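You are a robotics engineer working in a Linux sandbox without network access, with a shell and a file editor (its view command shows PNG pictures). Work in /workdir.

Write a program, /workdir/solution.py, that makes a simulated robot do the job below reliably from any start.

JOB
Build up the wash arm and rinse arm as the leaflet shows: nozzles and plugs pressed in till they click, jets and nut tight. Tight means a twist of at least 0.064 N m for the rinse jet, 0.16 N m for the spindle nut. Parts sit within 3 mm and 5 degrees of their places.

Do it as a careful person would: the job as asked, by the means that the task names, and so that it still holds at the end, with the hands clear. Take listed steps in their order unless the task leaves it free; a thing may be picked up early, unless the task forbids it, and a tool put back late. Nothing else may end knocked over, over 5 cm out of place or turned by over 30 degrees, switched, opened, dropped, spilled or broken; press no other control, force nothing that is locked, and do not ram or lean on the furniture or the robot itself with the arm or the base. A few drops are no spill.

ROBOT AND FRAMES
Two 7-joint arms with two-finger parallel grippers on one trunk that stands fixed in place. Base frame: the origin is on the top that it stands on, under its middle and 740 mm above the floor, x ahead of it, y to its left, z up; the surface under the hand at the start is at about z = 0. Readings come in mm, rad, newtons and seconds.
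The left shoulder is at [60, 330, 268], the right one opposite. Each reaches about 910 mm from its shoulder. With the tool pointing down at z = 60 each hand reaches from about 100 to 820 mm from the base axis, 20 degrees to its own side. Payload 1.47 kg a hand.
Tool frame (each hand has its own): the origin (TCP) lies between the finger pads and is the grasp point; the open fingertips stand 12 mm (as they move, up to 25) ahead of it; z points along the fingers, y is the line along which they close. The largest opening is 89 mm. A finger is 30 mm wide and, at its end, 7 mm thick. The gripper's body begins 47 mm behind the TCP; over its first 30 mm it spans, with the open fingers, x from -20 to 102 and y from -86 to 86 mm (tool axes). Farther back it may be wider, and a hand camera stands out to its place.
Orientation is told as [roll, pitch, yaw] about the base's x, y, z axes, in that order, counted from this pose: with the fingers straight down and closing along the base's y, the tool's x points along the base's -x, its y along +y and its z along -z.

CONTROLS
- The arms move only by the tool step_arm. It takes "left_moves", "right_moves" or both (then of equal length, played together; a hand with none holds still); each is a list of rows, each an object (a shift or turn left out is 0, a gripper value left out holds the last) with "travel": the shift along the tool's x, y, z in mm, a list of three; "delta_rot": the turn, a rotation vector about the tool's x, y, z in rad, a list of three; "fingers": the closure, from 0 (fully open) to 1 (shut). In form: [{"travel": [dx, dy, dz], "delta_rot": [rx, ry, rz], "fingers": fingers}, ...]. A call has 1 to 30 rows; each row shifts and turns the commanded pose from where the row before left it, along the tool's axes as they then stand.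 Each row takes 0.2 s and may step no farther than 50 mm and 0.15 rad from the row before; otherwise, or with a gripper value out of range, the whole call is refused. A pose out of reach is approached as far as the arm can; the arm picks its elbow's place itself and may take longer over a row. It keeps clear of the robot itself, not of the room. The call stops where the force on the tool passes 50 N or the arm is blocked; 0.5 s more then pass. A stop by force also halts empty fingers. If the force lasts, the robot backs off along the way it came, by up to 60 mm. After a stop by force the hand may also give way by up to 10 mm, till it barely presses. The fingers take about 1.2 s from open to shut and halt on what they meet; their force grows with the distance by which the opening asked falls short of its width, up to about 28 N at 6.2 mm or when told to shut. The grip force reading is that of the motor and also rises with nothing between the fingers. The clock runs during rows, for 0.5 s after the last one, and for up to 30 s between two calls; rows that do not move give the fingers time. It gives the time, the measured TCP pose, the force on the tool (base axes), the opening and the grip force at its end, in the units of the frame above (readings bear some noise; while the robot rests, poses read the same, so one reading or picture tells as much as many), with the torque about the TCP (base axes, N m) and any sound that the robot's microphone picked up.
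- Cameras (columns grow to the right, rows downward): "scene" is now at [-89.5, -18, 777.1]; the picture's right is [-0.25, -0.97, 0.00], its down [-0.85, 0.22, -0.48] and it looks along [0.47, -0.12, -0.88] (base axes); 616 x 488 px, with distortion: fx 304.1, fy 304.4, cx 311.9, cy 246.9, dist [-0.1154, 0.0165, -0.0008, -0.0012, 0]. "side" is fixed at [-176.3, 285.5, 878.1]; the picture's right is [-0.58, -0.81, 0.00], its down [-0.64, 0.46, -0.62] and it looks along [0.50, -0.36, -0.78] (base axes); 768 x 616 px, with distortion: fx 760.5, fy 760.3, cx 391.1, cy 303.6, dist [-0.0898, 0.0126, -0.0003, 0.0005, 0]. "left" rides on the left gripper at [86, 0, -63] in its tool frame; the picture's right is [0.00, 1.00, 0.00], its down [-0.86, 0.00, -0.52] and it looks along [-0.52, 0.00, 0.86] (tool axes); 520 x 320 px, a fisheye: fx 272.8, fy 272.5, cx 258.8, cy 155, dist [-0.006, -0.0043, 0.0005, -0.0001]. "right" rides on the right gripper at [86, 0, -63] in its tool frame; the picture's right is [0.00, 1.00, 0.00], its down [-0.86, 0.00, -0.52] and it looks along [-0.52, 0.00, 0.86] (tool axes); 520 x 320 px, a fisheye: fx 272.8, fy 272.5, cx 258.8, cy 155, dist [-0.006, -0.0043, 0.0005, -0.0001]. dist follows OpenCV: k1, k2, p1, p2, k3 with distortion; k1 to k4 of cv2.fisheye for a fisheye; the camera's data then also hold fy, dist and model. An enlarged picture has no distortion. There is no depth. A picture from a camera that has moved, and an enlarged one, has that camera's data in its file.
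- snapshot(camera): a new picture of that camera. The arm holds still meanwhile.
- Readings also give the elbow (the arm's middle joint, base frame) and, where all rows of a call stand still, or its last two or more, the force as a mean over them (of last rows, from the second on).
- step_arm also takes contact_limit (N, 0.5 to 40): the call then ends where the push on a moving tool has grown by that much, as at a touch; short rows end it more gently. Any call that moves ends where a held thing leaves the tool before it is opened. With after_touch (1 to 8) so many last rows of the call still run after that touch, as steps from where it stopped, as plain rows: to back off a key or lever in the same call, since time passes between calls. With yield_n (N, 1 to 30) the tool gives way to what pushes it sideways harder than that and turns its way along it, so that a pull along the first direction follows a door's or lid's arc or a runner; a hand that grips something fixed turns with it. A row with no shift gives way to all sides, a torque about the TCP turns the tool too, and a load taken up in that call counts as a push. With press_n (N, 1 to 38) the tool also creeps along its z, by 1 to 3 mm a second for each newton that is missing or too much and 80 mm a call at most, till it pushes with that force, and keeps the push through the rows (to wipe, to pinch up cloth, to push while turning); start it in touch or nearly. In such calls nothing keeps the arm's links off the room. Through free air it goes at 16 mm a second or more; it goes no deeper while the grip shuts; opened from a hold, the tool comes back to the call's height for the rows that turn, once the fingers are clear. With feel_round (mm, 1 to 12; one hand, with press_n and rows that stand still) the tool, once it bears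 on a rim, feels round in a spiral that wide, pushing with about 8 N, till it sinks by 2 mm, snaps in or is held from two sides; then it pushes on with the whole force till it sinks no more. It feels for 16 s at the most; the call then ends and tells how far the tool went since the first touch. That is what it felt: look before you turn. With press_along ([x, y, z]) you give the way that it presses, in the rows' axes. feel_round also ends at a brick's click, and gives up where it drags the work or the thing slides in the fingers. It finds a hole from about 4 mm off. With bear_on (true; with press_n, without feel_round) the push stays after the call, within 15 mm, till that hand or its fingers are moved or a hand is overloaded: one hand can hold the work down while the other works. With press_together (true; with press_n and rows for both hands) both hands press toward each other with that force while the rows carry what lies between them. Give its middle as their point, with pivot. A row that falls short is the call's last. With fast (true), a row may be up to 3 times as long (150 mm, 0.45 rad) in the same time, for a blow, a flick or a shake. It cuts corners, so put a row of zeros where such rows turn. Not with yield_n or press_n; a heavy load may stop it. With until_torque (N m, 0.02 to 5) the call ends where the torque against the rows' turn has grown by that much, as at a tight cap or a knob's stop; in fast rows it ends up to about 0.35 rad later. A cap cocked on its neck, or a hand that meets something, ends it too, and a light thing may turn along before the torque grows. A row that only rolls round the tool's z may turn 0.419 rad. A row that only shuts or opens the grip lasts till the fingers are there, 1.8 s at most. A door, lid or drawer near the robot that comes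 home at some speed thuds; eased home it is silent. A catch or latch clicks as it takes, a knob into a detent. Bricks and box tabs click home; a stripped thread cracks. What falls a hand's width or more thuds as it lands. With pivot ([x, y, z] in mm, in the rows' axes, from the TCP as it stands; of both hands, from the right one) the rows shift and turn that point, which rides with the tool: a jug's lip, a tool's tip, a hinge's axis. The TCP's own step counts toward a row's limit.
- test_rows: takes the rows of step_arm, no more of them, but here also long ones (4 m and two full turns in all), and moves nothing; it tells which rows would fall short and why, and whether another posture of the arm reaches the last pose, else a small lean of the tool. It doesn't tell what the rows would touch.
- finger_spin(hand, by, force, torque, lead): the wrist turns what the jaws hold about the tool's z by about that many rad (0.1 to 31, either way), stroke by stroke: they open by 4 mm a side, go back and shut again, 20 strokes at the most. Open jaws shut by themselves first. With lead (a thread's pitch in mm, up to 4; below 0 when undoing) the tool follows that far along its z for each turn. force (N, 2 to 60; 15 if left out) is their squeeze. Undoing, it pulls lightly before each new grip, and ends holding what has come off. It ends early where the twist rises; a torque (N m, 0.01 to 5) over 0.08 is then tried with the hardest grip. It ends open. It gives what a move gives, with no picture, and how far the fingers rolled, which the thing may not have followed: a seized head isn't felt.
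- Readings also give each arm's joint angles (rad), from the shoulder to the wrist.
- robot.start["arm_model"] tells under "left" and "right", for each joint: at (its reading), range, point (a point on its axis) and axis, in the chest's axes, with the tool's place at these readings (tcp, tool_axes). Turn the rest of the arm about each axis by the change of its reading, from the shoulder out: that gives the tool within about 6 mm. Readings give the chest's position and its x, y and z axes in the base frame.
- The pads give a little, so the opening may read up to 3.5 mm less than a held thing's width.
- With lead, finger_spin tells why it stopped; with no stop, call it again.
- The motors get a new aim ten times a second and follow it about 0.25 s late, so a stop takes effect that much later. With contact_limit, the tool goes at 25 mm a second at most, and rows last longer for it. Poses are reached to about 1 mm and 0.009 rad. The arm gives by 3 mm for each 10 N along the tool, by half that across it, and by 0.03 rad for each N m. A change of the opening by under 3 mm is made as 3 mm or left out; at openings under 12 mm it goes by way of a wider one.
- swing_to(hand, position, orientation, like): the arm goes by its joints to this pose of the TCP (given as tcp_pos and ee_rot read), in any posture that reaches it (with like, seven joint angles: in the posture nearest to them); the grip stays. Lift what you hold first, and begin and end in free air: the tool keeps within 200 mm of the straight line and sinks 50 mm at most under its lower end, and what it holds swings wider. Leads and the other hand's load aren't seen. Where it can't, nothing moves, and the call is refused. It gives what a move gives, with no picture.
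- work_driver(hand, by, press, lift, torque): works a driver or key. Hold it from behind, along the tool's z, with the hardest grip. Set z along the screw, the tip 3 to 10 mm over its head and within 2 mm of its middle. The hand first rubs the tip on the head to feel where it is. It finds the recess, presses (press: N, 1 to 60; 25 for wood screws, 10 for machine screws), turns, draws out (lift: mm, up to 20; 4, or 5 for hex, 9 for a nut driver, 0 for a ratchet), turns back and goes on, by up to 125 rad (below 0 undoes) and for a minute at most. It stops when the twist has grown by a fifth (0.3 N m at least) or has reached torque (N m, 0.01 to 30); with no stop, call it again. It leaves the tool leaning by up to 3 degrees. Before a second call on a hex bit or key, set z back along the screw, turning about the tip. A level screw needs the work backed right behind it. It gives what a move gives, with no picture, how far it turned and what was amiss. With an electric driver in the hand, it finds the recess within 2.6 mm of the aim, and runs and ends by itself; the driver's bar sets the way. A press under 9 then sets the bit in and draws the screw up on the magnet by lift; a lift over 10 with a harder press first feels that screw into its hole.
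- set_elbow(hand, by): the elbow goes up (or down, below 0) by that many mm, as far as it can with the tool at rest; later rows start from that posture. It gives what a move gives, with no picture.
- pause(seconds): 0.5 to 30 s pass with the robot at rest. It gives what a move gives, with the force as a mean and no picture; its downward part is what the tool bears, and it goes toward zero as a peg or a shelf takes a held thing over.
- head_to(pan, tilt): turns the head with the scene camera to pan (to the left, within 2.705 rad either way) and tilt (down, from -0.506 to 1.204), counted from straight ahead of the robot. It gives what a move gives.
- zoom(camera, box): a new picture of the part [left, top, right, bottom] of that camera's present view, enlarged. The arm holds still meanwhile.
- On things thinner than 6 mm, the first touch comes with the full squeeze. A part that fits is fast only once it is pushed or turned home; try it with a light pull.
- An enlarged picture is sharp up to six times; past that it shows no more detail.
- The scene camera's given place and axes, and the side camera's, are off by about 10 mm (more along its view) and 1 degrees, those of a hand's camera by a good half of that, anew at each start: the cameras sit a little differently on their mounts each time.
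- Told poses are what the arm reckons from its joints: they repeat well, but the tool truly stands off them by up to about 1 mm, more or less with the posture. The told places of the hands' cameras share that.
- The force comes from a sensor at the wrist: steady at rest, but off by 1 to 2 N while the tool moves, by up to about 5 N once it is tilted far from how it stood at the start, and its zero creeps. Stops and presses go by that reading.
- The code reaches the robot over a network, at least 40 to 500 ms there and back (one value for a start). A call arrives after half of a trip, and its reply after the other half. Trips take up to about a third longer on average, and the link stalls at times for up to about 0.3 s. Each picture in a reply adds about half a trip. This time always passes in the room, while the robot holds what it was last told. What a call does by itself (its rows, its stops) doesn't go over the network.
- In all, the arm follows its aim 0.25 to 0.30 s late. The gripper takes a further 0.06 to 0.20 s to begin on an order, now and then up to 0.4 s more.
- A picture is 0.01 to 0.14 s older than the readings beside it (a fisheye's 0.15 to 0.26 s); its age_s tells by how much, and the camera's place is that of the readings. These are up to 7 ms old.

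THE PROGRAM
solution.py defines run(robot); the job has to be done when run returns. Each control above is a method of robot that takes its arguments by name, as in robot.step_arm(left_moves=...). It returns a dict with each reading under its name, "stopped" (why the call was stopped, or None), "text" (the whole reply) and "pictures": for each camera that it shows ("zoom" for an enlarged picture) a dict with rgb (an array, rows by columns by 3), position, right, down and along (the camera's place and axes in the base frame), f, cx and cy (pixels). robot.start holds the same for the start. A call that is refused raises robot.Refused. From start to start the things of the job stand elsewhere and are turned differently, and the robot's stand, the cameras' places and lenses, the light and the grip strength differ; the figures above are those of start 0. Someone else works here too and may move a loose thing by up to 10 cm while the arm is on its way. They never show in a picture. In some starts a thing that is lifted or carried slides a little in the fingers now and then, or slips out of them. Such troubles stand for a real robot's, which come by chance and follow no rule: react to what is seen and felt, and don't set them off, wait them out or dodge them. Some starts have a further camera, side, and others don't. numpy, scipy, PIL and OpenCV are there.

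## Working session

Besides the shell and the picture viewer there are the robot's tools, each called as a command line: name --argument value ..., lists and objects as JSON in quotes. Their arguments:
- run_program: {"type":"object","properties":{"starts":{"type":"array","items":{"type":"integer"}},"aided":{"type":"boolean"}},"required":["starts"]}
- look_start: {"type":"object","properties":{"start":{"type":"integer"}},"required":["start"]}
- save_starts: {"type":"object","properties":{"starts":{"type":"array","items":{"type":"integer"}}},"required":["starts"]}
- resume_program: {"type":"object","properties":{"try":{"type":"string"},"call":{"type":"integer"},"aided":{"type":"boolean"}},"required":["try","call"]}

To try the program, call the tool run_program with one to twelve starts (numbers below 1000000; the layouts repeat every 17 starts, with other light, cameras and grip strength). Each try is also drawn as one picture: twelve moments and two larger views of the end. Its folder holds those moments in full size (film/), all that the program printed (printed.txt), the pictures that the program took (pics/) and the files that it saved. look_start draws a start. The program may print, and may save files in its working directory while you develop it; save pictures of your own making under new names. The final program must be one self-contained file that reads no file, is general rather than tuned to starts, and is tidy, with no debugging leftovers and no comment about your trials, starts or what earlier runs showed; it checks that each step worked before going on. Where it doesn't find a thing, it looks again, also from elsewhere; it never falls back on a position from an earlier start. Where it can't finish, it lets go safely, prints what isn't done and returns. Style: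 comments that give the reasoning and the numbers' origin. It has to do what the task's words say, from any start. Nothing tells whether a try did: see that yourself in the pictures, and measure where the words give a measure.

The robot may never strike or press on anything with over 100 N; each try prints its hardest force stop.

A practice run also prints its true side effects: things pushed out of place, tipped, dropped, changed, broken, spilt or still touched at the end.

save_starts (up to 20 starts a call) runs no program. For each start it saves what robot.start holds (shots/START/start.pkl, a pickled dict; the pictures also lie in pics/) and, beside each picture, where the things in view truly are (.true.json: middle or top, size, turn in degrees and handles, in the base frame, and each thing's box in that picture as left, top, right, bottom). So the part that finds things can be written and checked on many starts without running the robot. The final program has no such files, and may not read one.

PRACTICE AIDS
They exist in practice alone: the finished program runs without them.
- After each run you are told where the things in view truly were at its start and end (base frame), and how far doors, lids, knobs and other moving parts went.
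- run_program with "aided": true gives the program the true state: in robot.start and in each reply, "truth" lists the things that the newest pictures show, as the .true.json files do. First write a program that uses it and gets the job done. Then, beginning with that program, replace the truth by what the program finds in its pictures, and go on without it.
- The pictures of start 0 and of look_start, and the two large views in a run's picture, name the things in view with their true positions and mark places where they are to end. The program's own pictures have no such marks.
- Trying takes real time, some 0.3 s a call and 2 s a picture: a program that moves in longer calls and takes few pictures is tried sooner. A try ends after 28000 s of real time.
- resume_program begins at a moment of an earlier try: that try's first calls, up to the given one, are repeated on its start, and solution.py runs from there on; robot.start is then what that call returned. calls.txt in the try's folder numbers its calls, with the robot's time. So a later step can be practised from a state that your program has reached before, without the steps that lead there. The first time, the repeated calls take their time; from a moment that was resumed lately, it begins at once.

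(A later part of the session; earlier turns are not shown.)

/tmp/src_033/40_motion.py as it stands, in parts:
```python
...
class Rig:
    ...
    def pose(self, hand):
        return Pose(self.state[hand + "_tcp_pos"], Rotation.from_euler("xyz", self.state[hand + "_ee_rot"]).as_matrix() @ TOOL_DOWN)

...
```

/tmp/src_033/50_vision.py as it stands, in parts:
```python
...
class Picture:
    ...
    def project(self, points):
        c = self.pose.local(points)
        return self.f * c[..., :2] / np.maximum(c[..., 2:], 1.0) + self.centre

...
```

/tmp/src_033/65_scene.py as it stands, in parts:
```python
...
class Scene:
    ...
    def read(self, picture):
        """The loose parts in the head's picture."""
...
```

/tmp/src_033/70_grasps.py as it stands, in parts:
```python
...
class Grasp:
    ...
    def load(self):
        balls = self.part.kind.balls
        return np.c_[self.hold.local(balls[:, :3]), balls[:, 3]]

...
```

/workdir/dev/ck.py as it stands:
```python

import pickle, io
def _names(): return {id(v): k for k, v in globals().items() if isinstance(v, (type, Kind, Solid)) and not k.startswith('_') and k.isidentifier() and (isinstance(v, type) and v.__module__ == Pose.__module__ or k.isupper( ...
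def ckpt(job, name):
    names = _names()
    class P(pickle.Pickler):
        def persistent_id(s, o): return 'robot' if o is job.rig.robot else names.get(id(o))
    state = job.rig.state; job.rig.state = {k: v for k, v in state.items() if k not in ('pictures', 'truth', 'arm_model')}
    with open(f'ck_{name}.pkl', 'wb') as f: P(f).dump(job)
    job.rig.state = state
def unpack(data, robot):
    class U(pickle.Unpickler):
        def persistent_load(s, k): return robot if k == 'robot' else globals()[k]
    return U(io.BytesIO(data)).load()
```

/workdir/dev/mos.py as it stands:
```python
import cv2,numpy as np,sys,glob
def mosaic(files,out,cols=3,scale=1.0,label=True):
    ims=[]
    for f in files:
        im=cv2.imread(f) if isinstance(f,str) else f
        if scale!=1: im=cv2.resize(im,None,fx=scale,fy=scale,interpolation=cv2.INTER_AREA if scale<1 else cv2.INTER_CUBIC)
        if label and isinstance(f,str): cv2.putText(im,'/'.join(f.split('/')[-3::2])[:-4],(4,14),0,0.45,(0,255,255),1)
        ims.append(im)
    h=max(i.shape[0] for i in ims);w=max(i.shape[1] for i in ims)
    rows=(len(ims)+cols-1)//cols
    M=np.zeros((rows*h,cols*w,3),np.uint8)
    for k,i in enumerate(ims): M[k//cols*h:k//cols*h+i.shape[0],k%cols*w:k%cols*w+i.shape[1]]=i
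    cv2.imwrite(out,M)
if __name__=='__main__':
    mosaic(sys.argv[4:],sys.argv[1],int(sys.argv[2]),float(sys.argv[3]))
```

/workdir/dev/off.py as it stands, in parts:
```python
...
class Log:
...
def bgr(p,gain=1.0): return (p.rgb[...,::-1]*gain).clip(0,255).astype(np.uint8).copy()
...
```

run_program --starts '[51,52,53,54,56,57,59,60,61,62,64,65]'

```text
start 51: the program ran to its end; ended at 3070 s after 1732 calls; force stops 0; side effects: none; picture: runs/033_start51/film.png
truly, at the start (base frame, mm): arm manifold middle [370.0, -100.0, 77.0], turned -90.0 degrees; seal ring middle [315.0, 25.0, 12.0], turned 90.0 degrees; thrust washer middle [405.0, 25.0, 12.0], turned 90.0 degrees; wash arm middle [496.0, -14.0, 29.0], turned -90.0 degrees; bearing bush middle [232.0, 39.0, 24.0], turned 179.0 degrees; spacer sleeve middle [234.0, -116.0, 16.0], turned -29.0 degrees; rinse arm middle [178.0, -152.0, 9.0], turned 92.0 degrees; top washer middle [294.0, -523.0, 4.0], turned -58.0 degrees; wash nozzle middle [229.0, 252.0, 11.0], turned 171.0 degrees; wash nozzle middle [243.0, 152.0, 19.0], turned 9.0 degrees; wash nozzle middle [269.0, 99.0, 19.0], turned -69.0 degrees; wash nozzle middle [310.0, 279.0, 11.0], turned 55.0 degrees; wash nozzle middle [362.0, 297.0, 11.0], turned 164.0 degrees; wash nozzle middle [418.0, 273.0, 11.0], turned 90.0 degrees; end plug middle [192.0, 98.0, 13.0], turned -68.0 degrees; end plug middle [266.0, 201.0, 21.0], turned -86.0 degrees
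truly, at the end (base frame, mm): arm manifold middle [370.0, -99.0, 77.0], turned -90.0 degrees; seal ring middle [370.0, -100.0, 43.0], turned 91.0 degrees; thrust washer middle [369.0, -99.0, 52.0], turned -93.0 degrees; wash arm middle [369.0, -99.0, 69.0], turned -90.0 degrees; bearing bush middle [369.0, -99.0, 76.0], turned 126.0 degrees; spacer sleeve middle [370.0, -99.0, 99.0], turned 143.0 degrees; rinse arm middle [370.0, -99.0, 116.0], turned 1.0 degrees; top washer middle [370.0, -99.0, 128.0], turned 29.0 degrees; wash nozzle middle [370.0, 41.0, 79.0], turned 167.0 degrees; wash nozzle middle [369.0, 1.0, 79.0], turned 169.0 degrees; wash nozzle middle [369.0, -39.0, 79.0], turned 89.0 degrees; wash nozzle middle [369.0, -159.0, 79.0], turned 30.0 degrees; wash nozzle middle [369.0, -199.0, 79.0], turned 33.0 degrees; wash nozzle middle [368.0, -239.0, 80.0], turned 44.0 degrees; end plug middle [368.0, -280.0, 79.0], turned -128.0 degrees; end plug middle [370.0, 82.0, 79.0], turned -86.0 degrees
thrust washer: stopped in row 7 (left hand): the held thing left the tool; the commanded pose is now the measured one
wash nozzle at +60 mm: the fingers didn't shut on the wash nozzle
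wash nozzle at +140 mm: stopped (left hand): the held thing left the tool; the commanded pose is now the measured one
wash nozzle at -140 mm: no wash nozzle is to be had
wash nozzle at -140 mm: the left arm has no room for a straight move
wash nozzle at -140 mm: the left arm has no room for a straight move
The wash arm and the rinse arm are built up.

start 52: the program ran to its end; ended at 3084 s after 1603 calls; force stops 0; side effects: none; picture: runs/033_start52/film.png
truly, at the start (base frame, mm): arm manifold middle [320.0, 50.0, 77.0], turned -90.0 degrees; seal ring middle [355.0, 189.0, 12.0], turned 163.0 degrees; thrust washer middle [177.0, 189.0, 12.0], turned 176.0 degrees; wash arm middle [445.0, 150.0, 29.0], turned -90.0 degrees; bearing bush middle [207.0, -57.0, 24.0], turned -95.0 degrees; spacer sleeve middle [340.0, -75.0, 16.0], turned 90.0 degrees; rinse arm middle [132.0, 13.0, 14.0], turned 82.0 degrees; top washer middle [369.0, -207.0, 12.0], turned -127.0 degrees; wash nozzle middle [196.0, 243.0, 19.0], turned -59.0 degrees; wash nozzle middle [166.0, 375.0, 19.0], turned 46.0 degrees; wash nozzle middle [220.0, 339.0, 19.0], turned -21.0 degrees; wash nozzle middle [369.0, 420.0, 11.0], turned 158.0 degrees; wash nozzle middle [315.0, 298.0, 23.0], turned 90.0 degrees; wash nozzle middle [167.0, 302.0, 19.0], turned -139.0 degrees; end plug middle [306.0, 405.0, 13.0], turned 135.0 degrees; end plug middle [222.0, 426.0, 13.0], turned -128.0 degrees
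truly, at the end (base frame, mm): arm manifold middle [319.0, 50.0, 77.0], turned -90.0 degrees; seal ring middle [320.0, 50.0, 43.0], turned 164.0 degrees; thrust washer middle [319.0, 50.0, 52.0], turned -61.0 degrees; wash arm middle [318.0, 49.0, 69.0], turned 91.0 degrees; bearing bush middle [319.0, 50.0, 76.0], turned -77.0 degrees; spacer sleeve middle [319.0, 50.0, 99.0], turned 118.0 degrees; rinse arm middle [319.0, 50.0, 116.0], turned -179.0 degrees; top washer middle [320.0, 50.0, 128.0], turned -126.0 degrees; wash nozzle middle [317.0, 149.0, 79.0], turned 107.0 degrees; wash nozzle middle [320.0, -51.0, 79.0], turned 155.0 degrees; wash nozzle middle [316.0, 189.0, 79.0], turned 140.0 degrees; wash nozzle middle [320.0, -91.0, 79.0], turned 61.0 degrees; wash nozzle middle [317.0, 109.0, 80.0], turned 61.0 degrees; wash nozzle middle [319.0, -11.0, 79.0], turned 86.0 degrees; end plug middle [321.0, -132.0, 79.0], turned 46.0 degrees; end plug middle [315.0, 230.0, 79.0], turned 53.0 degrees
wash nozzle at +140 mm: stopped in row 18 (right hand): the held thing left the tool; the commanded pose is now the measured one
wash nozzle at -100 mm: the right arm falls short of the wash nozzle
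rinse arm: the rinse arm isn't right down
The wash arm and the rinse arm are built up.

start 53: the program ran to its end; ended at 4418 s after 2956 calls; force stops 0; side effects: none; picture: runs/033_start53/film.png
truly, at the start (base frame, mm): arm manifold middle [320.0, -50.0, 77.0], turned -90.0 degrees; seal ring middle [278.0, 71.0, 12.0], turned -80.0 degrees; thrust washer middle [355.0, 75.0, 12.0], turned 90.0 degrees; wash arm middle [445.0, 50.0, 29.0], turned -90.0 degrees; bearing bush middle [265.0, -175.0, 24.0], turned 90.0 degrees; spacer sleeve middle [207.0, 82.0, 16.0], turned -113.0 degrees; rinse arm middle [190.0, -130.0, 25.0], turned -90.0 degrees; top washer middle [396.0, -314.0, 12.0], turned -26.0 degrees; wash nozzle middle [155.0, 121.0, 19.0], turned 90.0 degrees; wash nozzle middle [272.0, 288.0, 19.0], turned 75.0 degrees; wash nozzle middle [191.0, 173.0, 19.0], turned -10.0 degrees; wash nozzle middle [118.0, 175.0, 10.0], turned -138.0 degrees; wash nozzle middle [310.0, 301.0, 11.0], turned -4.0 degrees; wash nozzle middle [210.0, 322.0, 11.0], turned -18.0 degrees; end plug middle [372.0, 318.0, 13.0], turned 57.0 degrees; end plug middle [214.0, 270.0, 21.0], turned 55.0 degrees
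truly, at the end (base frame, mm): arm manifold middle [320.0, -50.0, 77.0], turned -90.0 degrees; seal ring middle [320.0, -50.0, 43.0], turned -52.0 degrees; thrust washer middle [319.0, -50.0, 52.0], turned 90.0 degrees; wash arm middle [319.0, -49.0, 69.0], turned -90.0 degrees; bearing bush middle [319.0, -50.0, 76.0], turned 175.0 degrees; spacer sleeve middle [207.0, 82.0, 16.0], turned -113.0 degrees; rinse arm middle [190.0, -130.0, 25.0], turned -90.0 degrees; top washer middle [396.0, -314.0, 12.0], turned -26.0 degrees; wash nozzle middle [319.0, 51.0, 79.0], turned -45.0 degrees; wash nozzle middle [274.0, 527.0, 11.0], turned -90.0 degrees; wash nozzle middle [319.0, 11.0, 80.0], turned 54.0 degrees; wash nozzle middle [318.0, 91.0, 79.0], turned -136.0 degrees; wash nozzle middle [319.0, -109.0, 79.0], turned 46.0 degrees; wash nozzle middle [319.0, -150.0, 79.0], turned 14.0 degrees; end plug middle [372.0, 318.0, 13.0], turned 57.0 degrees; end plug middle [214.0, 270.0, 21.0], turned 55.0 degrees
wash arm: the bearing bush isn't where it should be
wash nozzle at -140 mm: no wash nozzle is to be had
wash nozzle at -140 mm: no wash nozzle is to be had
wash nozzle at -140 mm: no wash nozzle is to be had
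wash nozzle at -140 mm: no wash nozzle is to be had
wash nozzle at -140 mm: no wash nozzle is to be had
wash nozzle at -140 mm: no wash nozzle is to be had
wash nozzle at -140 mm: no wash nozzle is to be had
wash nozzle at -140 mm: no wash nozzle is to be had
wash nozzle at -140 mm: no wash nozzle is to be had
wash nozzle at -140 mm: no wash nozzle is to be had
wash nozzle at -140 mm: no wash nozzle is to be had
wash nozzle at -140 mm: no wash nozzle is to be had
Not done: wash nozzle at -140 mm, end plug at -180 mm, end plug at +180 mm, spacer sleeve, rinse arm, rinse jet at +70 mm, rinse jet at -70 mm, rinse jet at +135 mm, rinse jet at -135 mm, top washer, spindle nut

start 54: the program ran to its end; ended at 2586 s after 1367 calls; force stops 0; side effects: none; picture: runs/033_start54/film.png
truly, at the start (base frame, mm): arm manifold middle [370.0, 0.0, 77.0], turned -90.0 degrees; seal ring middle [315.0, 125.0, 12.0], turned 90.0 degrees; thrust washer middle [405.0, 125.0, 12.0], turned 90.0 degrees; wash arm middle [505.0, 92.0, 29.0], turned 88.0 degrees; bearing bush middle [139.0, -90.0, 16.0], turned 26.0 degrees; spacer sleeve middle [389.0, -100.0, 16.0], turned -75.0 degrees; rinse arm middle [183.0, 115.0, 15.0], turned -112.0 degrees; top washer middle [379.0, -391.0, 4.0], turned 56.0 degrees; wash nozzle middle [310.0, 300.0, 23.0], turned 90.0 degrees; wash nozzle middle [422.0, 355.0, 11.0], turned -55.0 degrees; wash nozzle middle [365.0, 197.0, 23.0], turned -2.0 degrees; wash nozzle middle [347.0, 336.0, 19.0], turned 19.0 degrees; wash nozzle middle [280.0, 396.0, 11.0], turned -170.0 degrees; wash nozzle middle [294.0, 349.0, 12.0], turned 51.0 degrees; end plug middle [359.0, 387.0, 13.0], turned -82.0 degrees; end plug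 middle [420.0, 248.0, 23.0], turned 90.0 degrees
truly, at the end (base frame, mm): arm manifold middle [369.0, 0.0, 77.0], turned -90.0 degrees; seal ring middle [369.0, 0.0, 43.0], turned 62.0 degrees; thrust washer middle [369.0, -1.0, 52.0], turned 94.0 degrees; wash arm middle [368.0, 0.0, 69.0], turned 91.0 degrees; bearing bush middle [369.0, 0.0, 76.0], turned 110.0 degrees; spacer sleeve middle [370.0, 0.0, 99.0], turned -103.0 degrees; rinse arm middle [369.0, 0.0, 116.0], turned 1.0 degrees; top washer middle [369.0, 0.0, 128.0], turned 176.0 degrees; wash nozzle middle [366.0, 100.0, 80.0], turned 91.0 degrees; wash nozzle middle [365.0, 140.0, 79.0], turned 117.0 degrees; wash nozzle middle [367.0, 60.0, 79.0], turned 90.0 degrees; wash nozzle middle [370.0, -60.0, 79.0], turned 110.0 degrees; wash nozzle middle [372.0, -140.0, 79.0], turned -116.0 degrees; wash nozzle middle [371.0, -100.0, 79.0], turned 65.0 degrees; end plug middle [364.0, 181.0, 79.0], turned -109.0 degrees; end plug middle [373.0, -181.0, 79.0], turned 89.0 degrees
The wash arm and the rinse arm are built up.

start 56: the program ran to its end; ended at 2546 s after 1332 calls; force stops 0; side effects: none; picture: runs/033_start56/film.png
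truly, at the start (base frame, mm): arm manifold middle [370.0, 50.0, 77.0], turned -90.0 degrees; seal ring middle [333.0, 184.0, 12.0], turned -157.0 degrees; thrust washer middle [405.0, 175.0, 12.0], turned 90.0 degrees; wash arm middle [495.0, 150.0, 29.0], turned -90.0 degrees; bearing bush middle [378.0, -78.0, 24.0], turned 22.0 degrees; spacer sleeve middle [255.0, -65.0, 16.0], turned 121.0 degrees; rinse arm middle [226.0, 157.0, 22.0], turned 103.0 degrees; top washer middle [202.0, -167.0, 12.0], turned 149.0 degrees; wash nozzle middle [319.0, 423.0, 11.0], turned 107.0 degrees; wash nozzle middle [310.0, 298.0, 23.0], turned 90.0 degrees; wash nozzle middle [372.0, 443.0, 11.0], turned 61.0 degrees; wash nozzle middle [256.0, 384.0, 18.0], turned -53.0 degrees; wash nozzle middle [311.0, 383.0, 18.0], turned -71.0 degrees; wash nozzle middle [365.0, 246.0, 23.0], turned 90.0 degrees; end plug middle [427.0, 410.0, 13.0], turned -116.0 degrees; end plug middle [420.0, 298.0, 23.0], turned 90.0 degrees
truly, at the end (base frame, mm): arm manifold middle [370.0, 50.0, 77.0], turned -90.0 degrees; seal ring middle [370.0, 51.0, 43.0], turned 172.0 degrees; thrust washer middle [370.0, 50.0, 52.0], turned 60.0 degrees; wash arm middle [369.0, 49.0, 69.0], turned 90.0 degrees; bearing bush middle [370.0, 50.0, 76.0], turned -8.0 degrees; spacer sleeve middle [370.0, 50.0, 99.0], turned 122.0 degrees; rinse arm middle [370.0, 50.0, 116.0], turned 179.0 degrees; top washer middle [370.0, 51.0, 128.0], turned 58.0 degrees; wash nozzle middle [369.0, -51.0, 79.0], turned -123.0 degrees; wash nozzle middle [370.0, 149.0, 79.0], turned 90.0 degrees; wash nozzle middle [370.0, 189.0, 79.0], turned -124.0 degrees; wash nozzle middle [369.0, -11.0, 79.0], turned 76.0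 degrees; wash nozzle middle [369.0, -91.0, 79.0], turned -16.0 degrees; wash nozzle middle [369.0, 109.0, 79.0], turned 120.0 degrees; end plug middle [370.0, 230.0, 79.0], turned -146.0 degrees; end plug middle [369.0, -132.0, 79.0], turned 28.0 degrees
The wash arm and the rinse arm are built up.

start 57: the program ran to its end; ended at 3000 s after 1657 calls; force stops 1, the hardest at 50 N; side effects: none; picture: runs/033_start57/film.png
truly, at the start (base frame, mm): arm manifold middle [370.0, -50.0, 77.0], turned -90.0 degrees; seal ring middle [252.0, 78.0, 12.0], turned 18.0 degrees; thrust washer middle [334.0, 74.0, 12.0], turned 177.0 degrees; wash arm middle [495.0, 50.0, 29.0], turned -90.0 degrees; bearing bush middle [177.0, 3.0, 16.0], turned 30.0 degrees; spacer sleeve middle [384.0, -156.0, 16.0], turned 9.0 degrees; rinse arm middle [240.0, -130.0, 25.0], turned -90.0 degrees; top washer middle [258.0, -349.0, 12.0], turned 79.0 degrees; wash nozzle middle [264.0, 244.0, 18.0], turned -24.0 degrees; wash nozzle middle [241.0, 140.0, 18.0], turned -67.0 degrees; wash nozzle middle [274.0, 302.0, 11.0], turned -141.0 degrees; wash nozzle middle [189.0, 112.0, 11.0], turned 142.0 degrees; wash nozzle middle [337.0, 290.0, 18.0], turned -141.0 degrees; wash nozzle middle [202.0, 161.0, 18.0], turned -93.0 degrees; end plug middle [260.0, 184.0, 21.0], turned -100.0 degrees; end plug middle [438.0, 339.0, 13.0], turned 136.0 degrees
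truly, at the end (base frame, mm): arm manifold middle [369.0, -49.0, 77.0], turned -90.0 degrees; seal ring middle [369.0, -49.0, 43.0], turned 47.0 degrees; thrust washer middle [368.0, -49.0, 52.0], turned 178.0 degrees; wash arm middle [369.0, -49.0, 69.0], turned -89.0 degrees; bearing bush middle [368.0, -50.0, 76.0], turned 27.0 degrees; spacer sleeve middle [369.0, -49.0, 99.0], turned -23.0 degrees; rinse arm middle [369.0, -49.0, 116.0], turned 0.0 degrees; top washer middle [369.0, -49.0, 128.0], turned -71.0 degrees; wash nozzle middle [367.0, 51.0, 79.0], turned 165.0 degrees; wash nozzle middle [370.0, -149.0, 79.0], turned 84.0 degrees; wash nozzle middle [370.0, -109.0, 79.0], turned 60.0 degrees; wash nozzle middle [368.0, 11.0, 79.0], turned 104.0 degrees; wash nozzle middle [367.0, 91.0, 79.0], turned 130.0 degrees; wash nozzle middle [371.0, -189.0, 79.0], turned -164.0 degrees; end plug middle [366.0, 132.0, 79.0], turned -151.0 degrees; end plug middle [371.0, -230.0, 79.0], turned 80.0 degrees
wash arm: the fingers didn't shut on the spacer sleeve
rinse jet at +70 mm: the left arm falls short of the rinse jet
rinse jet at -70 mm: the rinse jet didn't come tight
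rinse jet at -70 mm: the rinse jet came tight too early
The wash arm and the rinse arm are built up.

start 59: the program ran to its end; ended at 2718 s after 1560 calls; force stops 0; side effects: none; picture: runs/033_start59/film.png
truly, at the start (base frame, mm): arm manifold middle [370.0, 0.0, 77.0], turned -90.0 degrees; seal ring middle [315.0, 125.0, 12.0], turned 90.0 degrees; thrust washer middle [405.0, 125.0, 12.0], turned 90.0 degrees; wash arm middle [495.0, 100.0, 29.0], turned -90.0 degrees; bearing bush middle [442.0, -145.0, 24.0], turned 123.0 degrees; spacer sleeve middle [390.0, -125.0, 16.0], turned 90.0 degrees; rinse arm middle [226.0, 6.0, 24.0], turned 86.0 degrees; top washer middle [351.0, -182.0, 12.0], turned 163.0 degrees; wash nozzle middle [267.0, 384.0, 11.0], turned -148.0 degrees; wash nozzle middle [365.0, 392.0, 11.0], turned -123.0 degrees; wash nozzle middle [324.0, 336.0, 18.0], turned 40.0 degrees; wash nozzle middle [274.0, 232.0, 19.0], turned 25.0 degrees; wash nozzle middle [419.0, 365.0, 11.0], turned -56.0 degrees; wash nozzle middle [221.0, 196.0, 19.0], turned -1.0 degrees; end plug middle [251.0, 288.0, 21.0], turned -167.0 degrees; end plug middle [420.0, 248.0, 23.0], turned 90.0 degrees
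truly, at the end (base frame, mm): arm manifold middle [371.0, 0.0, 77.0], turned -90.0 degrees; seal ring middle [371.0, 0.0, 43.0], turned 88.0 degrees; thrust washer middle [370.0, 0.0, 52.0], turned 118.0 degrees; wash arm middle [370.0, 0.0, 69.0], turned -89.0 degrees; bearing bush middle [370.0, 0.0, 76.0], turned 109.0 degrees; spacer sleeve middle [370.0, 0.0, 99.0], turned 89.0 degrees; rinse arm middle [371.0, 0.0, 116.0], turned -180.0 degrees; top washer middle [371.0, 1.0, 128.0], turned -136.0 degrees; wash nozzle middle [372.0, -140.0, 79.0], turned 60.0 degrees; wash nozzle middle [371.0, -100.0, 79.0], turned 56.0 degrees; wash nozzle middle [369.0, 140.0, 79.0], turned 116.0 degrees; wash nozzle middle [369.0, 60.0, 79.0], turned 174.0 degrees; wash nozzle middle [371.0, -60.0, 79.0], turned 149.0 degrees; wash nozzle middle [369.0, 100.0, 79.0], turned 44.0 degrees; end plug middle [368.0, 181.0, 79.0], turned 44.0 degrees; end plug middle [372.0, -181.0, 79.0], turned -1.0 degrees
spindle nut: the spindle nut isn't where it should be
The wash arm and the rinse arm are built up.

start 60: the program ran to its end; ended at 3532 s after 1640 calls; force stops 1, the hardest at 50 N; side effects: none; picture: runs/033_start60/film.png
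truly, at the start (base frame, mm): arm manifold middle [370.0, 0.0, 77.0], turned -90.0 degrees; seal ring middle [315.0, 125.0, 12.0], turned 90.0 degrees; thrust washer middle [405.0, 125.0, 12.0], turned 90.0 degrees; wash arm middle [495.0, 100.0, 29.0], turned -90.0 degrees; bearing bush middle [337.0, -129.0, 24.0], turned 45.0 degrees; spacer sleeve middle [437.0, -122.0, 16.0], turned -107.0 degrees; rinse arm middle [186.0, -75.0, 18.0], turned -120.0 degrees; top washer middle [316.0, -345.0, 10.0], turned 43.0 degrees; wash nozzle middle [272.0, 307.0, 19.0], turned -131.0 degrees; wash nozzle middle [433.0, 355.0, 11.0], turned -47.0 degrees; wash nozzle middle [258.0, 260.0, 18.0], turned 25.0 degrees; wash nozzle middle [249.0, 216.0, 19.0], turned 39.0 degrees; wash nozzle middle [233.0, 299.0, 19.0], turned -93.0 degrees; wash nozzle middle [307.0, 354.0, 10.0], turned 38.0 degrees; end plug middle [384.0, 379.0, 13.0], turned 60.0 degrees; end plug middle [144.0, 195.0, 13.0], turned -104.0 degrees
truly, at the end (base frame, mm): arm manifold middle [367.0, 0.0, 77.0], turned -90.0 degrees; seal ring middle [368.0, -1.0, 43.0], turned 120.0 degrees; thrust washer middle [367.0, -1.0, 52.0], turned -87.0 degrees; wash arm middle [367.0, 0.0, 69.0], turned -90.0 degrees; bearing bush middle [367.0, 0.0, 76.0], turned 10.0 degrees; spacer sleeve middle [367.0, 0.0, 99.0], turned -100.0 degrees; rinse arm middle [367.0, 0.0, 116.0], turned 180.0 degrees; top washer middle [368.0, 0.0, 128.0], turned 90.0 degrees; wash nozzle middle [366.0, -140.0, 80.0], turned 105.0 degrees; wash nozzle middle [366.0, -60.0, 80.0], turned 96.0 degrees; wash nozzle middle [367.0, 100.0, 79.0], turned 73.0 degrees; wash nozzle middle [367.0, 140.0, 79.0], turned 44.0 degrees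; wash nozzle middle [366.0, -100.0, 79.0], turned 68.0 degrees; wash nozzle middle [367.0, 60.0, 79.0], turned -65.0 degrees; end plug middle [368.0, 181.0, 79.0], turned 27.0 degrees; end plug middle [366.0, -181.0, 79.0], turned 72.0 degrees
thrust washer: the fingers didn't shut on the thrust washer
spindle nut: stopped (right hand): the held thing left the tool; the commanded pose is now the measured one
The wash arm and the rinse arm are built up.

start 61: the program ran to its end; ended at 3057 s after 1435 calls; force stops 0; side effects: none; picture: runs/033_start61/film.png
truly, at the start (base frame, mm): arm manifold middle [320.0, 50.0, 77.0], turned -90.0 degrees; seal ring middle [265.0, 175.0, 12.0], turned 90.0 degrees; thrust washer middle [337.0, 164.0, 12.0], turned 140.0 degrees; wash arm middle [445.0, 150.0, 29.0], turned -90.0 degrees; bearing bush middle [265.0, -75.0, 24.0], turned 90.0 degrees; spacer sleeve middle [324.0, -69.0, 16.0], turned 0.0 degrees; rinse arm middle [167.0, 15.0, 25.0], turned -84.0 degrees; top washer middle [286.0, -346.0, 4.0], turned -95.0 degrees; wash nozzle middle [175.0, 204.0, 19.0], turned -141.0 degrees; wash nozzle middle [171.0, 290.0, 19.0], turned 150.0 degrees; wash nozzle middle [217.0, 323.0, 19.0], turned -178.0 degrees; wash nozzle middle [321.0, 414.0, 11.0], turned -91.0 degrees; wash nozzle middle [200.0, 361.0, 19.0], turned 157.0 degrees; wash nozzle middle [315.0, 246.0, 23.0], turned 90.0 degrees; end plug middle [266.0, 444.0, 13.0], turned 83.0 degrees; end plug middle [368.0, 418.0, 13.0], turned -2.0 degrees
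truly, at the end (base frame, mm): arm manifold middle [320.0, 50.0, 77.0], turned -90.0 degrees; seal ring middle [320.0, 49.0, 43.0], turned 91.0 degrees; thrust washer middle [319.0, 50.0, 52.0], turned 144.0 degrees; wash arm middle [319.0, 50.0, 69.0], turned 89.0 degrees; bearing bush middle [319.0, 50.0, 76.0], turned 26.0 degrees; spacer sleeve middle [320.0, 50.0, 99.0], turned 1.0 degrees; rinse arm middle [319.0, 50.0, 116.0], turned 0.0 degrees; top washer middle [320.0, 50.0, 128.0], turned -95.0 degrees; wash nozzle middle [320.0, 150.0, 79.0], turned 64.0 degrees; wash nozzle middle [321.0, 190.0, 79.0], turned -66.0 degrees; wash nozzle middle [317.0, -50.0, 79.0], turned 32.0 degrees; wash nozzle middle [318.0, -10.0, 79.0], turned 59.0 degrees; wash nozzle middle [317.0, -90.0, 79.0], turned -30.0 degrees; wash nozzle middle [320.0, 110.0, 79.0], turned 61.0 degrees; end plug middle [321.0, 231.0, 79.0], turned 112.0 degrees; end plug middle [316.0, -131.0, 79.0], turned 0.0 degrees
The wash arm and the rinse arm are built up.

start 62: the program ran to its end; ended at 3435 s after 1878 calls; force stops 0; side effects: none; picture: runs/033_start62/film.png
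truly, at the start (base frame, mm): arm manifold middle [370.0, 0.0, 77.0], turned -90.0 degrees; seal ring middle [311.0, 145.0, 12.0], turned 89.0 degrees; thrust washer middle [405.0, 125.0, 12.0], turned 90.0 degrees; wash arm middle [495.0, 100.0, 29.0], turned -90.0 degrees; bearing bush middle [315.0, -125.0, 24.0], turned 90.0 degrees; spacer sleeve middle [369.0, -111.0, 16.0], turned -132.0 degrees; rinse arm middle [181.0, -24.0, 15.0], turned -66.0 degrees; top washer middle [172.0, -235.0, 4.0], turned -165.0 degrees; wash nozzle middle [229.0, 235.0, 18.0], turned 25.0 degrees; wash nozzle middle [252.0, 152.0, 18.0], turned 79.0 degrees; wash nozzle middle [227.0, 320.0, 19.0], turned 68.0 degrees; wash nozzle middle [359.0, 363.0, 11.0], turned -82.0 degrees; wash nozzle middle [270.0, 391.0, 11.0], turned -23.0 degrees; wash nozzle middle [330.0, 366.0, 10.0], turned -155.0 degrees; end plug middle [413.0, 359.0, 12.0], turned -172.0 degrees; end plug middle [315.0, 387.0, 13.0], turned -48.0 degrees
truly, at the end (base frame, mm): arm manifold middle [370.0, 0.0, 77.0], turned -90.0 degrees; seal ring middle [371.0, 0.0, 43.0], turned 118.0 degrees; thrust washer middle [370.0, 0.0, 52.0], turned 90.0 degrees; wash arm middle [369.0, 1.0, 69.0], turned -89.0 degrees; bearing bush middle [370.0, 1.0, 76.0], turned -7.0 degrees; spacer sleeve middle [370.0, 0.0, 99.0], turned -162.0 degrees; rinse arm middle [370.0, 1.0, 116.0], turned 179.0 degrees; top washer middle [370.0, 1.0, 128.0], turned 134.0 degrees; wash nozzle middle [369.0, 61.0, 79.0], turned -101.0 degrees; wash nozzle middle [368.0, 101.0, 79.0], turned -74.0 degrees; wash nozzle middle [368.0, 141.0, 79.0], turned 166.0 degrees; wash nozzle middle [370.0, -99.0, 79.0], turned 167.0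 degrees; wash nozzle middle [370.0, -59.0, 79.0], turned 178.0 degrees; wash nozzle middle [371.0, -139.0, 79.0], turned 43.0 degrees; end plug middle [367.0, 182.0, 79.0], turned -163.0 degrees; end plug middle [371.0, -180.0, 79.0], turned -107.0 degrees
wash arm: stopped in row 2 (right hand): the held thing left the tool; the commanded pose is now the measured one
wash arm: stopped (right hand): the held thing left the tool; the commanded pose is now the measured one
bearing bush: the fingers didn't shut on the bearing bush
The wash arm and the rinse arm are built up.

start 64: the program ran to its end; ended at 2429 s after 1388 calls; force stops 0; side effects: none; picture: runs/033_start64/film.png
truly, at the start (base frame, mm): arm manifold middle [370.0, -50.0, 77.0], turned -90.0 degrees; seal ring middle [296.0, 75.0, 12.0], turned 32.0 degrees; thrust washer middle [405.0, 75.0, 12.0], turned 90.0 degrees; wash arm middle [495.0, 50.0, 29.0], turned -90.0 degrees; bearing bush middle [315.0, -175.0, 24.0], turned 90.0 degrees; spacer sleeve middle [181.0, -19.0, 8.0], turned 89.0 degrees; rinse arm middle [240.0, -130.0, 25.0], turned -90.0 degrees; top washer middle [390.0, -235.0, 12.0], turned 90.0 degrees; wash nozzle middle [420.0, 347.0, 11.0], turned 15.0 degrees; wash nozzle middle [258.0, 282.0, 19.0], turned 111.0 degrees; wash nozzle middle [315.0, 340.0, 11.0], turned -38.0 degrees; wash nozzle middle [365.0, 199.0, 23.0], turned -76.0 degrees; wash nozzle middle [378.0, 348.0, 11.0], turned -166.0 degrees; wash nozzle middle [322.0, 305.0, 13.0], turned 74.0 degrees; end plug middle [218.0, 230.0, 21.0], turned 129.0 degrees; end plug middle [216.0, 123.0, 21.0], turned 26.0 degrees
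truly, at the end (base frame, mm): arm manifold middle [369.0, -50.0, 77.0], turned -90.0 degrees; seal ring middle [369.0, -50.0, 43.0], turned 32.0 degrees; thrust washer middle [369.0, -49.0, 52.0], turned 91.0 degrees; wash arm middle [368.0, -50.0, 69.0], turned -90.0 degrees; bearing bush middle [368.0, -50.0, 76.0], turned 62.0 degrees; spacer sleeve middle [369.0, -50.0, 99.0], turned 60.0 degrees; rinse arm middle [368.0, -50.0, 116.0], turned -1.0 degrees; top washer middle [369.0, -50.0, 128.0], turned 179.0 degrees; wash nozzle middle [368.0, -150.0, 79.0], turned 59.0 degrees; wash nozzle middle [368.0, 50.0, 79.0], turned 136.0 degrees; wash nozzle middle [368.0, -110.0, 79.0], turned -126.0 degrees; wash nozzle middle [368.0, 10.0, 79.0], turned -75.0 degrees; wash nozzle middle [368.0, -190.0, 79.0], turned 60.0 degrees; wash nozzle middle [368.0, 90.0, 79.0], turned -73.0 degrees; end plug middle [368.0, 131.0, 79.0], turned -83.0 degrees; end plug middle [368.0, -231.0, 79.0], turned -35.0 degrees
The wash arm and the rinse arm are built up.

start 65: the program ran to its end; ended at 2934 s after 1686 calls; force stops 0; side effects: none; picture: runs/033_start65/film.png
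truly, at the start (base frame, mm): arm manifold middle [370.0, 0.0, 77.0], turned -90.0 degrees; seal ring middle [315.0, 125.0, 12.0], turned 90.0 degrees; thrust washer middle [237.0, 113.0, 12.0], turned 169.0 degrees; wash arm middle [495.0, 100.0, 29.0], turned -90.0 degrees; bearing bush middle [315.0, -125.0, 24.0], turned 90.0 degrees; spacer sleeve middle [390.0, -125.0, 16.0], turned 90.0 degrees; rinse arm middle [193.0, 47.0, 20.0], turned -116.0 degrees; top washer middle [264.0, -201.0, 12.0], turned -11.0 degrees; wash nozzle middle [291.0, 408.0, 10.0], turned 109.0 degrees; wash nozzle middle [214.0, 257.0, 19.0], turned -10.0 degrees; wash nozzle middle [245.0, 259.0, 19.0], turned 163.0 degrees; wash nozzle middle [257.0, 384.0, 10.0], turned -106.0 degrees; wash nozzle middle [394.0, 397.0, 11.0], turned 146.0 degrees; wash nozzle middle [393.0, 158.0, 19.0], turned -95.0 degrees; end plug middle [400.0, 339.0, 21.0], turned 65.0 degrees; end plug middle [307.0, 387.0, 13.0], turned 83.0 degrees
truly, at the end (base frame, mm): arm manifold middle [370.0, 0.0, 77.0], turned -90.0 degrees; seal ring middle [370.0, 0.0, 43.0], turned 121.0 degrees; thrust washer middle [369.0, 0.0, 52.0], turned -161.0 degrees; wash arm middle [369.0, 1.0, 69.0], turned -90.0 degrees; bearing bush middle [370.0, 1.0, 76.0], turned 116.0 degrees; spacer sleeve middle [370.0, 1.0, 99.0], turned 116.0 degrees; rinse arm middle [370.0, 1.0, 116.0], turned 1.0 degrees; top washer middle [370.0, 1.0, 128.0], turned 19.0 degrees; wash nozzle middle [370.0, -139.0, 79.0], turned -51.0 degrees; wash nozzle middle [369.0, 141.0, 79.0], turned -83.0 degrees; wash nozzle middle [370.0, -59.0, 79.0], turned -167.0 degrees; wash nozzle middle [370.0, -99.0, 79.0], turned 108.0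 degrees; wash nozzle middle [369.0, 101.0, 79.0], turned 136.0 degrees; wash nozzle middle [369.0, 61.0, 79.0], turned -44.0 degrees; end plug middle [370.0, -180.0, 79.0], turned -25.0 degrees; end plug middle [369.0, 182.0, 79.0], turned -91.0 degrees
thrust washer: stopped in row 5 (left hand): the held thing left the tool; the commanded pose is now the measured one
The wash arm and the rinse arm are built up.
```

```bash
cd /workdir && diff -r src /tmp/src_033 && echo same; grep -n -E "survey|sweep|TROUBLE|=====" runs/033_start53/trace.txt | cut -c1-520 | head -24; cat dev/where.py
```

```text
same
5:[71] survey manifold[319.7 -49.8   0. ] t0 a0 s0.81? [wash[443.8  49.5  31.4] t1 a90 s0.94?, rinse[ 190.  -129.8   22.5] t1 a90 s0.90?, nozzle[154.6 122.   10.4] t90 a-179 s0.91?, nozzle[307.2 300.   10.4] t90 a175 s0.91?, top[ 396.8 -314.9   12. ] t0 a0 s0.90?, spacer[206.4  81.9  16. ] t0 a0 s0.90?, seal[277.9  70.8  12. ] t0 a-0 s0.90?, bush[ 264.6 -174.4   34.5] t0 a-0 s0.88?, nozzle[119.3 171.8  10.4] t90 a-48 s0.88?, nozzle[278.1 288.9  10.4] t90 a-15 s0.86?, jet[ 365.3 -435.6   11. ] t180 a-180 s0.85?, thr
7:[80] ===== seal ring t 104 real 131 cpu 12 None
22:[122] ===== thrust washer t 184 real 232 cpu 13 None
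41:[161] ===== wash arm t 246 real 318 cpu 15 None
46:[174] TROUBLE wash arm Trouble("the bearing bush isn't where it should be") None
48:[184] survey manifold[319.9 -49.9   0. ] t0 a0 s0.81? [wash[443.8  49.5  31.5] t1 a90 s0.94?, rinse[ 190.1 -129.8   22.2] t1 a90 s0.89?, nozzle[307.2 300.   10.4] t90 a174 s0.90?, spacer[206.4  81.9  16. ] t0 a0 s0.90?, top[ 396.8 -314.9   12. ] t0 a0 s0.90?, nozzle[119.2 171.7  10.4] t90 a-48 s0.88?, jet[ 365.3 -435.6   11. ] t180 a-180 s0.86?, nozzle[276.7 523.8  10.4] t90 a1 s0.84?, jet[ 384.4 -376.4   19. ] t180 a-180 s0.83?, nut[ 422.  -205.    14.3] t180 a153 s0.81?, plug[377.5 320.7   8.2] t180 a-180 s0.7
85:[311] ===== bearing bush t 481 real 612 cpu 41 None
106:[368] ===== wash nozzle at +60 mm t 564 real 734 cpu 47 None
142:[448] ===== wash nozzle at +100 mm t 689 real 1030 cpu 49 None
188:[570] ===== wash nozzle at +140 mm t 865 real 1340 cpu 55 None
242:[720] ===== wash nozzle at -60 mm t 1079 real 1674 cpu 60 None
282:[810] ===== wash nozzle at -100 mm t 1214 real 1966 cpu 63 None
330:[936] ===== wash nozzle at -140 mm t 1409 real 2304 cpu 67 None
334:[962] survey manifold[319.4 -49.9   0. ] t0 a0 s0.81 [rinse[ 190.1 -129.8   22.2] t1 a90 s0.91?, nozzle[276.7 523.9  10.4] t90 a0 s0.93?, spacer[206.3  82.   16. ] t0 a0 s0.90?, top[ 396.7 -314.9   12. ] t0 a-0 s0.90?, jet[ 365.3 -435.6   11. ] t180 a-180 s0.87?, nut[ 421.9 -205.    14.3] t180 a153 s0.83?, jet[ 384.4 -376.4   19. ] t180 a-180 s0.83?, jet[ 466.1 -363.9   22. ] t0 a-163 s0.79, plug[377.5 320.7   8.2] t180 a-180 s0.77?, jet[ 213.5 -401.9   11. ] t180 a-180 s0.77?, plug[217.4 272.3  16.3] t180 a180
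336:[1000] sweep [420.14  50.07  15.  ] []
337:[1003] sweep [250.14  50.05  15.  ] []
338:[1006] sweep [80.14 50.04 15.  ] [nut[52.4 -1.4 17.8] t90 a-94 s0.54?]
339:[1011] sweep [ 420.16 -149.93   15.  ] []
340:[1014] sweep [ 250.16 -149.95   15.  ] []
341:[1017] sweep [  80.16 -149.96   15.  ] []
342:[1022] sweep [420.11 250.07  15.  ] []
343:[1025] sweep [250.11 250.05  15.  ] []
344:[1029] sweep [ 80.11 250.04  15.  ] []
345:[1034] sweep [ 420.18 -349.93   15.  ] []
# usage: dev/where.py run name [cond on p]
import pickle,sys,numpy as np
M=pickle.load(open(f'/workdir/runs/{sys.argv[1]}/moves.pkl','rb')); last={}; T=0
for m in M:
    t=m[3].get('truth'); T=m[3].get('time_s',T)
    for th in (t if isinstance(t,list) else t['things']) if t else []:
        p=th['centre']
        if p is not None and sys.argv[2] in th['name'] and eval(sys.argv[3] if len(sys.argv)>3 else '1'):
            s=str(np.round(p))
            if s not in last: print(m[0],round(T),s,th['yaw'],th['tilt']); last[s]=1
```

View /workdir/runs/033_start53/film.png

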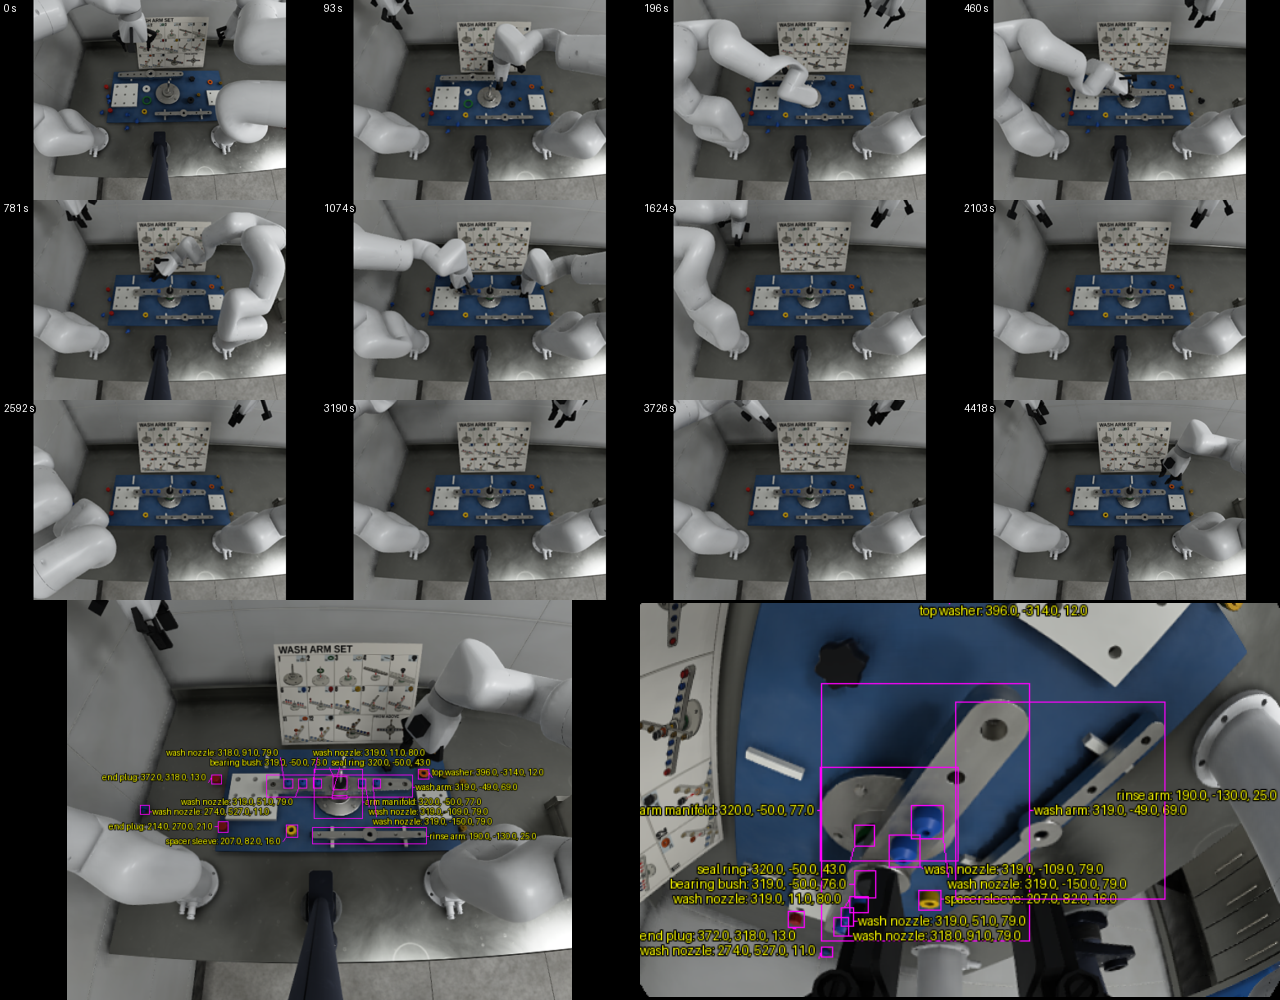

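```bash
cd /workdir && sed -n 330,335p runs/033_start53/trace.txt | cut -c1-200; grep -n "inspect" runs/033_start53/trace.txt | tail -5 | cut -c1-200; python3 - <<'EOF'
import pickle
for run,(a,b) in (('033_start53',(936,962)),('030_start2',(900,1047))):
    L=pickle.load(open(f'/workdir/runs/{run}/log.pkl','rb'))
    print(run,[(i,e['call'],e['name']) for i,e in enumerate(L) if a<e['call']<=b and e['name']!='scene'], L[-1]['bench'][0])
EOF
grep -E "inspect|sweep.*nozzle" runs/030_start2/trace.txt | tail -6 | cut -c1-200; ls runs/033_start53/ck_t* | head -4
```

```text
[936] ===== wash nozzle at -140 mm t 1409 real 2304 cpu 67 None
[954] blocker of nozzle[276.7 523.8  10.4] t90 a1 s0.84? : None
[962]   refit manifold[319.6 -50.1   0. ] t0 a0 s0.81 by [-0.37  0.51  0.  ] [-0.   -0.    0.19] 0.74 pic -1
[962]   swing wash[319.4 -49.9  69. ] t0 a90 s0.83 -0.4367461081585344 0.8956346565534776
[962] survey manifold[319.4 -49.9   0. ] t0 a0 s0.81 [rinse[ 190.1 -129.8   22.2] t1 a90 s0.91?, nozzle[276.7 523.9  10.4] t90 a0 s0.93?, spacer[206.3  82.   16. ] t0 a0 s0.90?, top[ 396.7 -314.9   12
[977] blocker of nozzle[276.7 523.9  10.4] t90 a0 s0.93? : None
199:[626] inspect [119.24 171.72  10.4 ] [nozzle[119.8 172.7  10.3] t90 a-48 s0.97]
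208:[660] inspect [180.12 175.05  18.4 ] [nozzle[180.6 175.1  18.4] t90 a-60 s0.96]
243:[729] inspect [465.11 265.08  18.36] [nozzle[465.4 263.4  18.4] t90 a0 s0.95]
283:[822] inspect [207.75 321.59  10.4 ] [nozzle[207.6 322.8  10.5] t90 a161 s0.96]
292:[859] inspect [180.12 190.05  18.36] [nozzle[180.3 190.1  18.2] t90 a-120 s0.96]
033_start53 [(124, 944, 'left'), (125, 954, 'right')] [320.14590319 -49.93899351   0.        ]
030_start2 [(133, 901, 'right'), (134, 917, 'left'), (135, 926, 'right'), (136, 946, 'right'), (137, 954, 'left'), (138, 957, 'left'), (145, 968, 'left'), (146, 971, 'left'), (147, 975, 'left'), (148, 981, 'right'), (149, 984, 'right'), (150, 987, 'right'), (151, 992, 'left'), (152, 995, 'left'), (153, 998, 'left'), (154, 1003, 'right'), (155, 1006, 'right'), (156, 1010, 'right'), (157, 1017, 'left'), (158, 1020, 'left'), (159, 1024, 'left'), (160, 1029, 'right'), (161, 1036, 'left'), (162, 1041, 'right'), (163, 1044, 'right'), (164, 1047, 'right')] [319.98840069 -49.90574544   0.        ]
[713] inspect [206.56 322.32  10.4 ] [nozzle[207.7 322.9  10.3] t90 a162 s0.95]
[749] inspect [179.99 190.09  18.4 ] [nozzle[177.6 191.9  18.2] t90 a-150 s0.95]
[836] inspect [306.51 301.04  10.4 ] [nozzle[307.1 300.9  10.4] t90 a175 s0.98]
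[873] inspect [464.99 265.1   18.36] [nozzle[465.2 265.1  18.3] t90 a-90 s0.95]
[957] inspect [277.46 289.72  10.4 ] []
[1020] sweep [249.99 450.09  15.  ] [nozzle[260.4 539.7  10.4] t90 a-14 s0.78?]
runs/033_start53/ck_t1082.pkl
runs/033_start53/ck_t1251.pkl
runs/033_start53/ck_t1420.pkl
runs/033_start53/ck_t1589.pkl
```

```bash
cd /workdir && cat > /tmp/t3.py <<'EOF'
say=lambda *a:None
exec(open('/workdir/dev/off.py').read())
ims=[]
for run,i in (('033_start53',124),('033_start53',125),('030_start2',159)):
    L=Log(run); p=L[i]; im=bgr(p,1.3)
    for y,z,c in ((600,0,(0,0,255)),(585,0,(0,255,0)),(600,40,(255,0,0))):
        for u,v in p.project(L.bench([[x,y,z] for x in range(-200,100,4)])).astype(int):
            cv2.circle(im,(int(u),int(v)),1,c,-1)
    print(p.pose.p,p.pose.z); ims.append(cv2.resize(im,(520,520)))
cv2.imwrite('/tmp/v.png',np.hstack(ims))
EOF
OMP_NUM_THREADS=1 python3 /tmp/t3.py
```

```text
[274.46 502.33 190.82] [ 0.02 -0.19 -0.98]
[276.71 493.64 190.53] [ 0.01  0.15 -0.99]
[281.62 500.75 193.17] [-0.07  0.14 -0.99]
```

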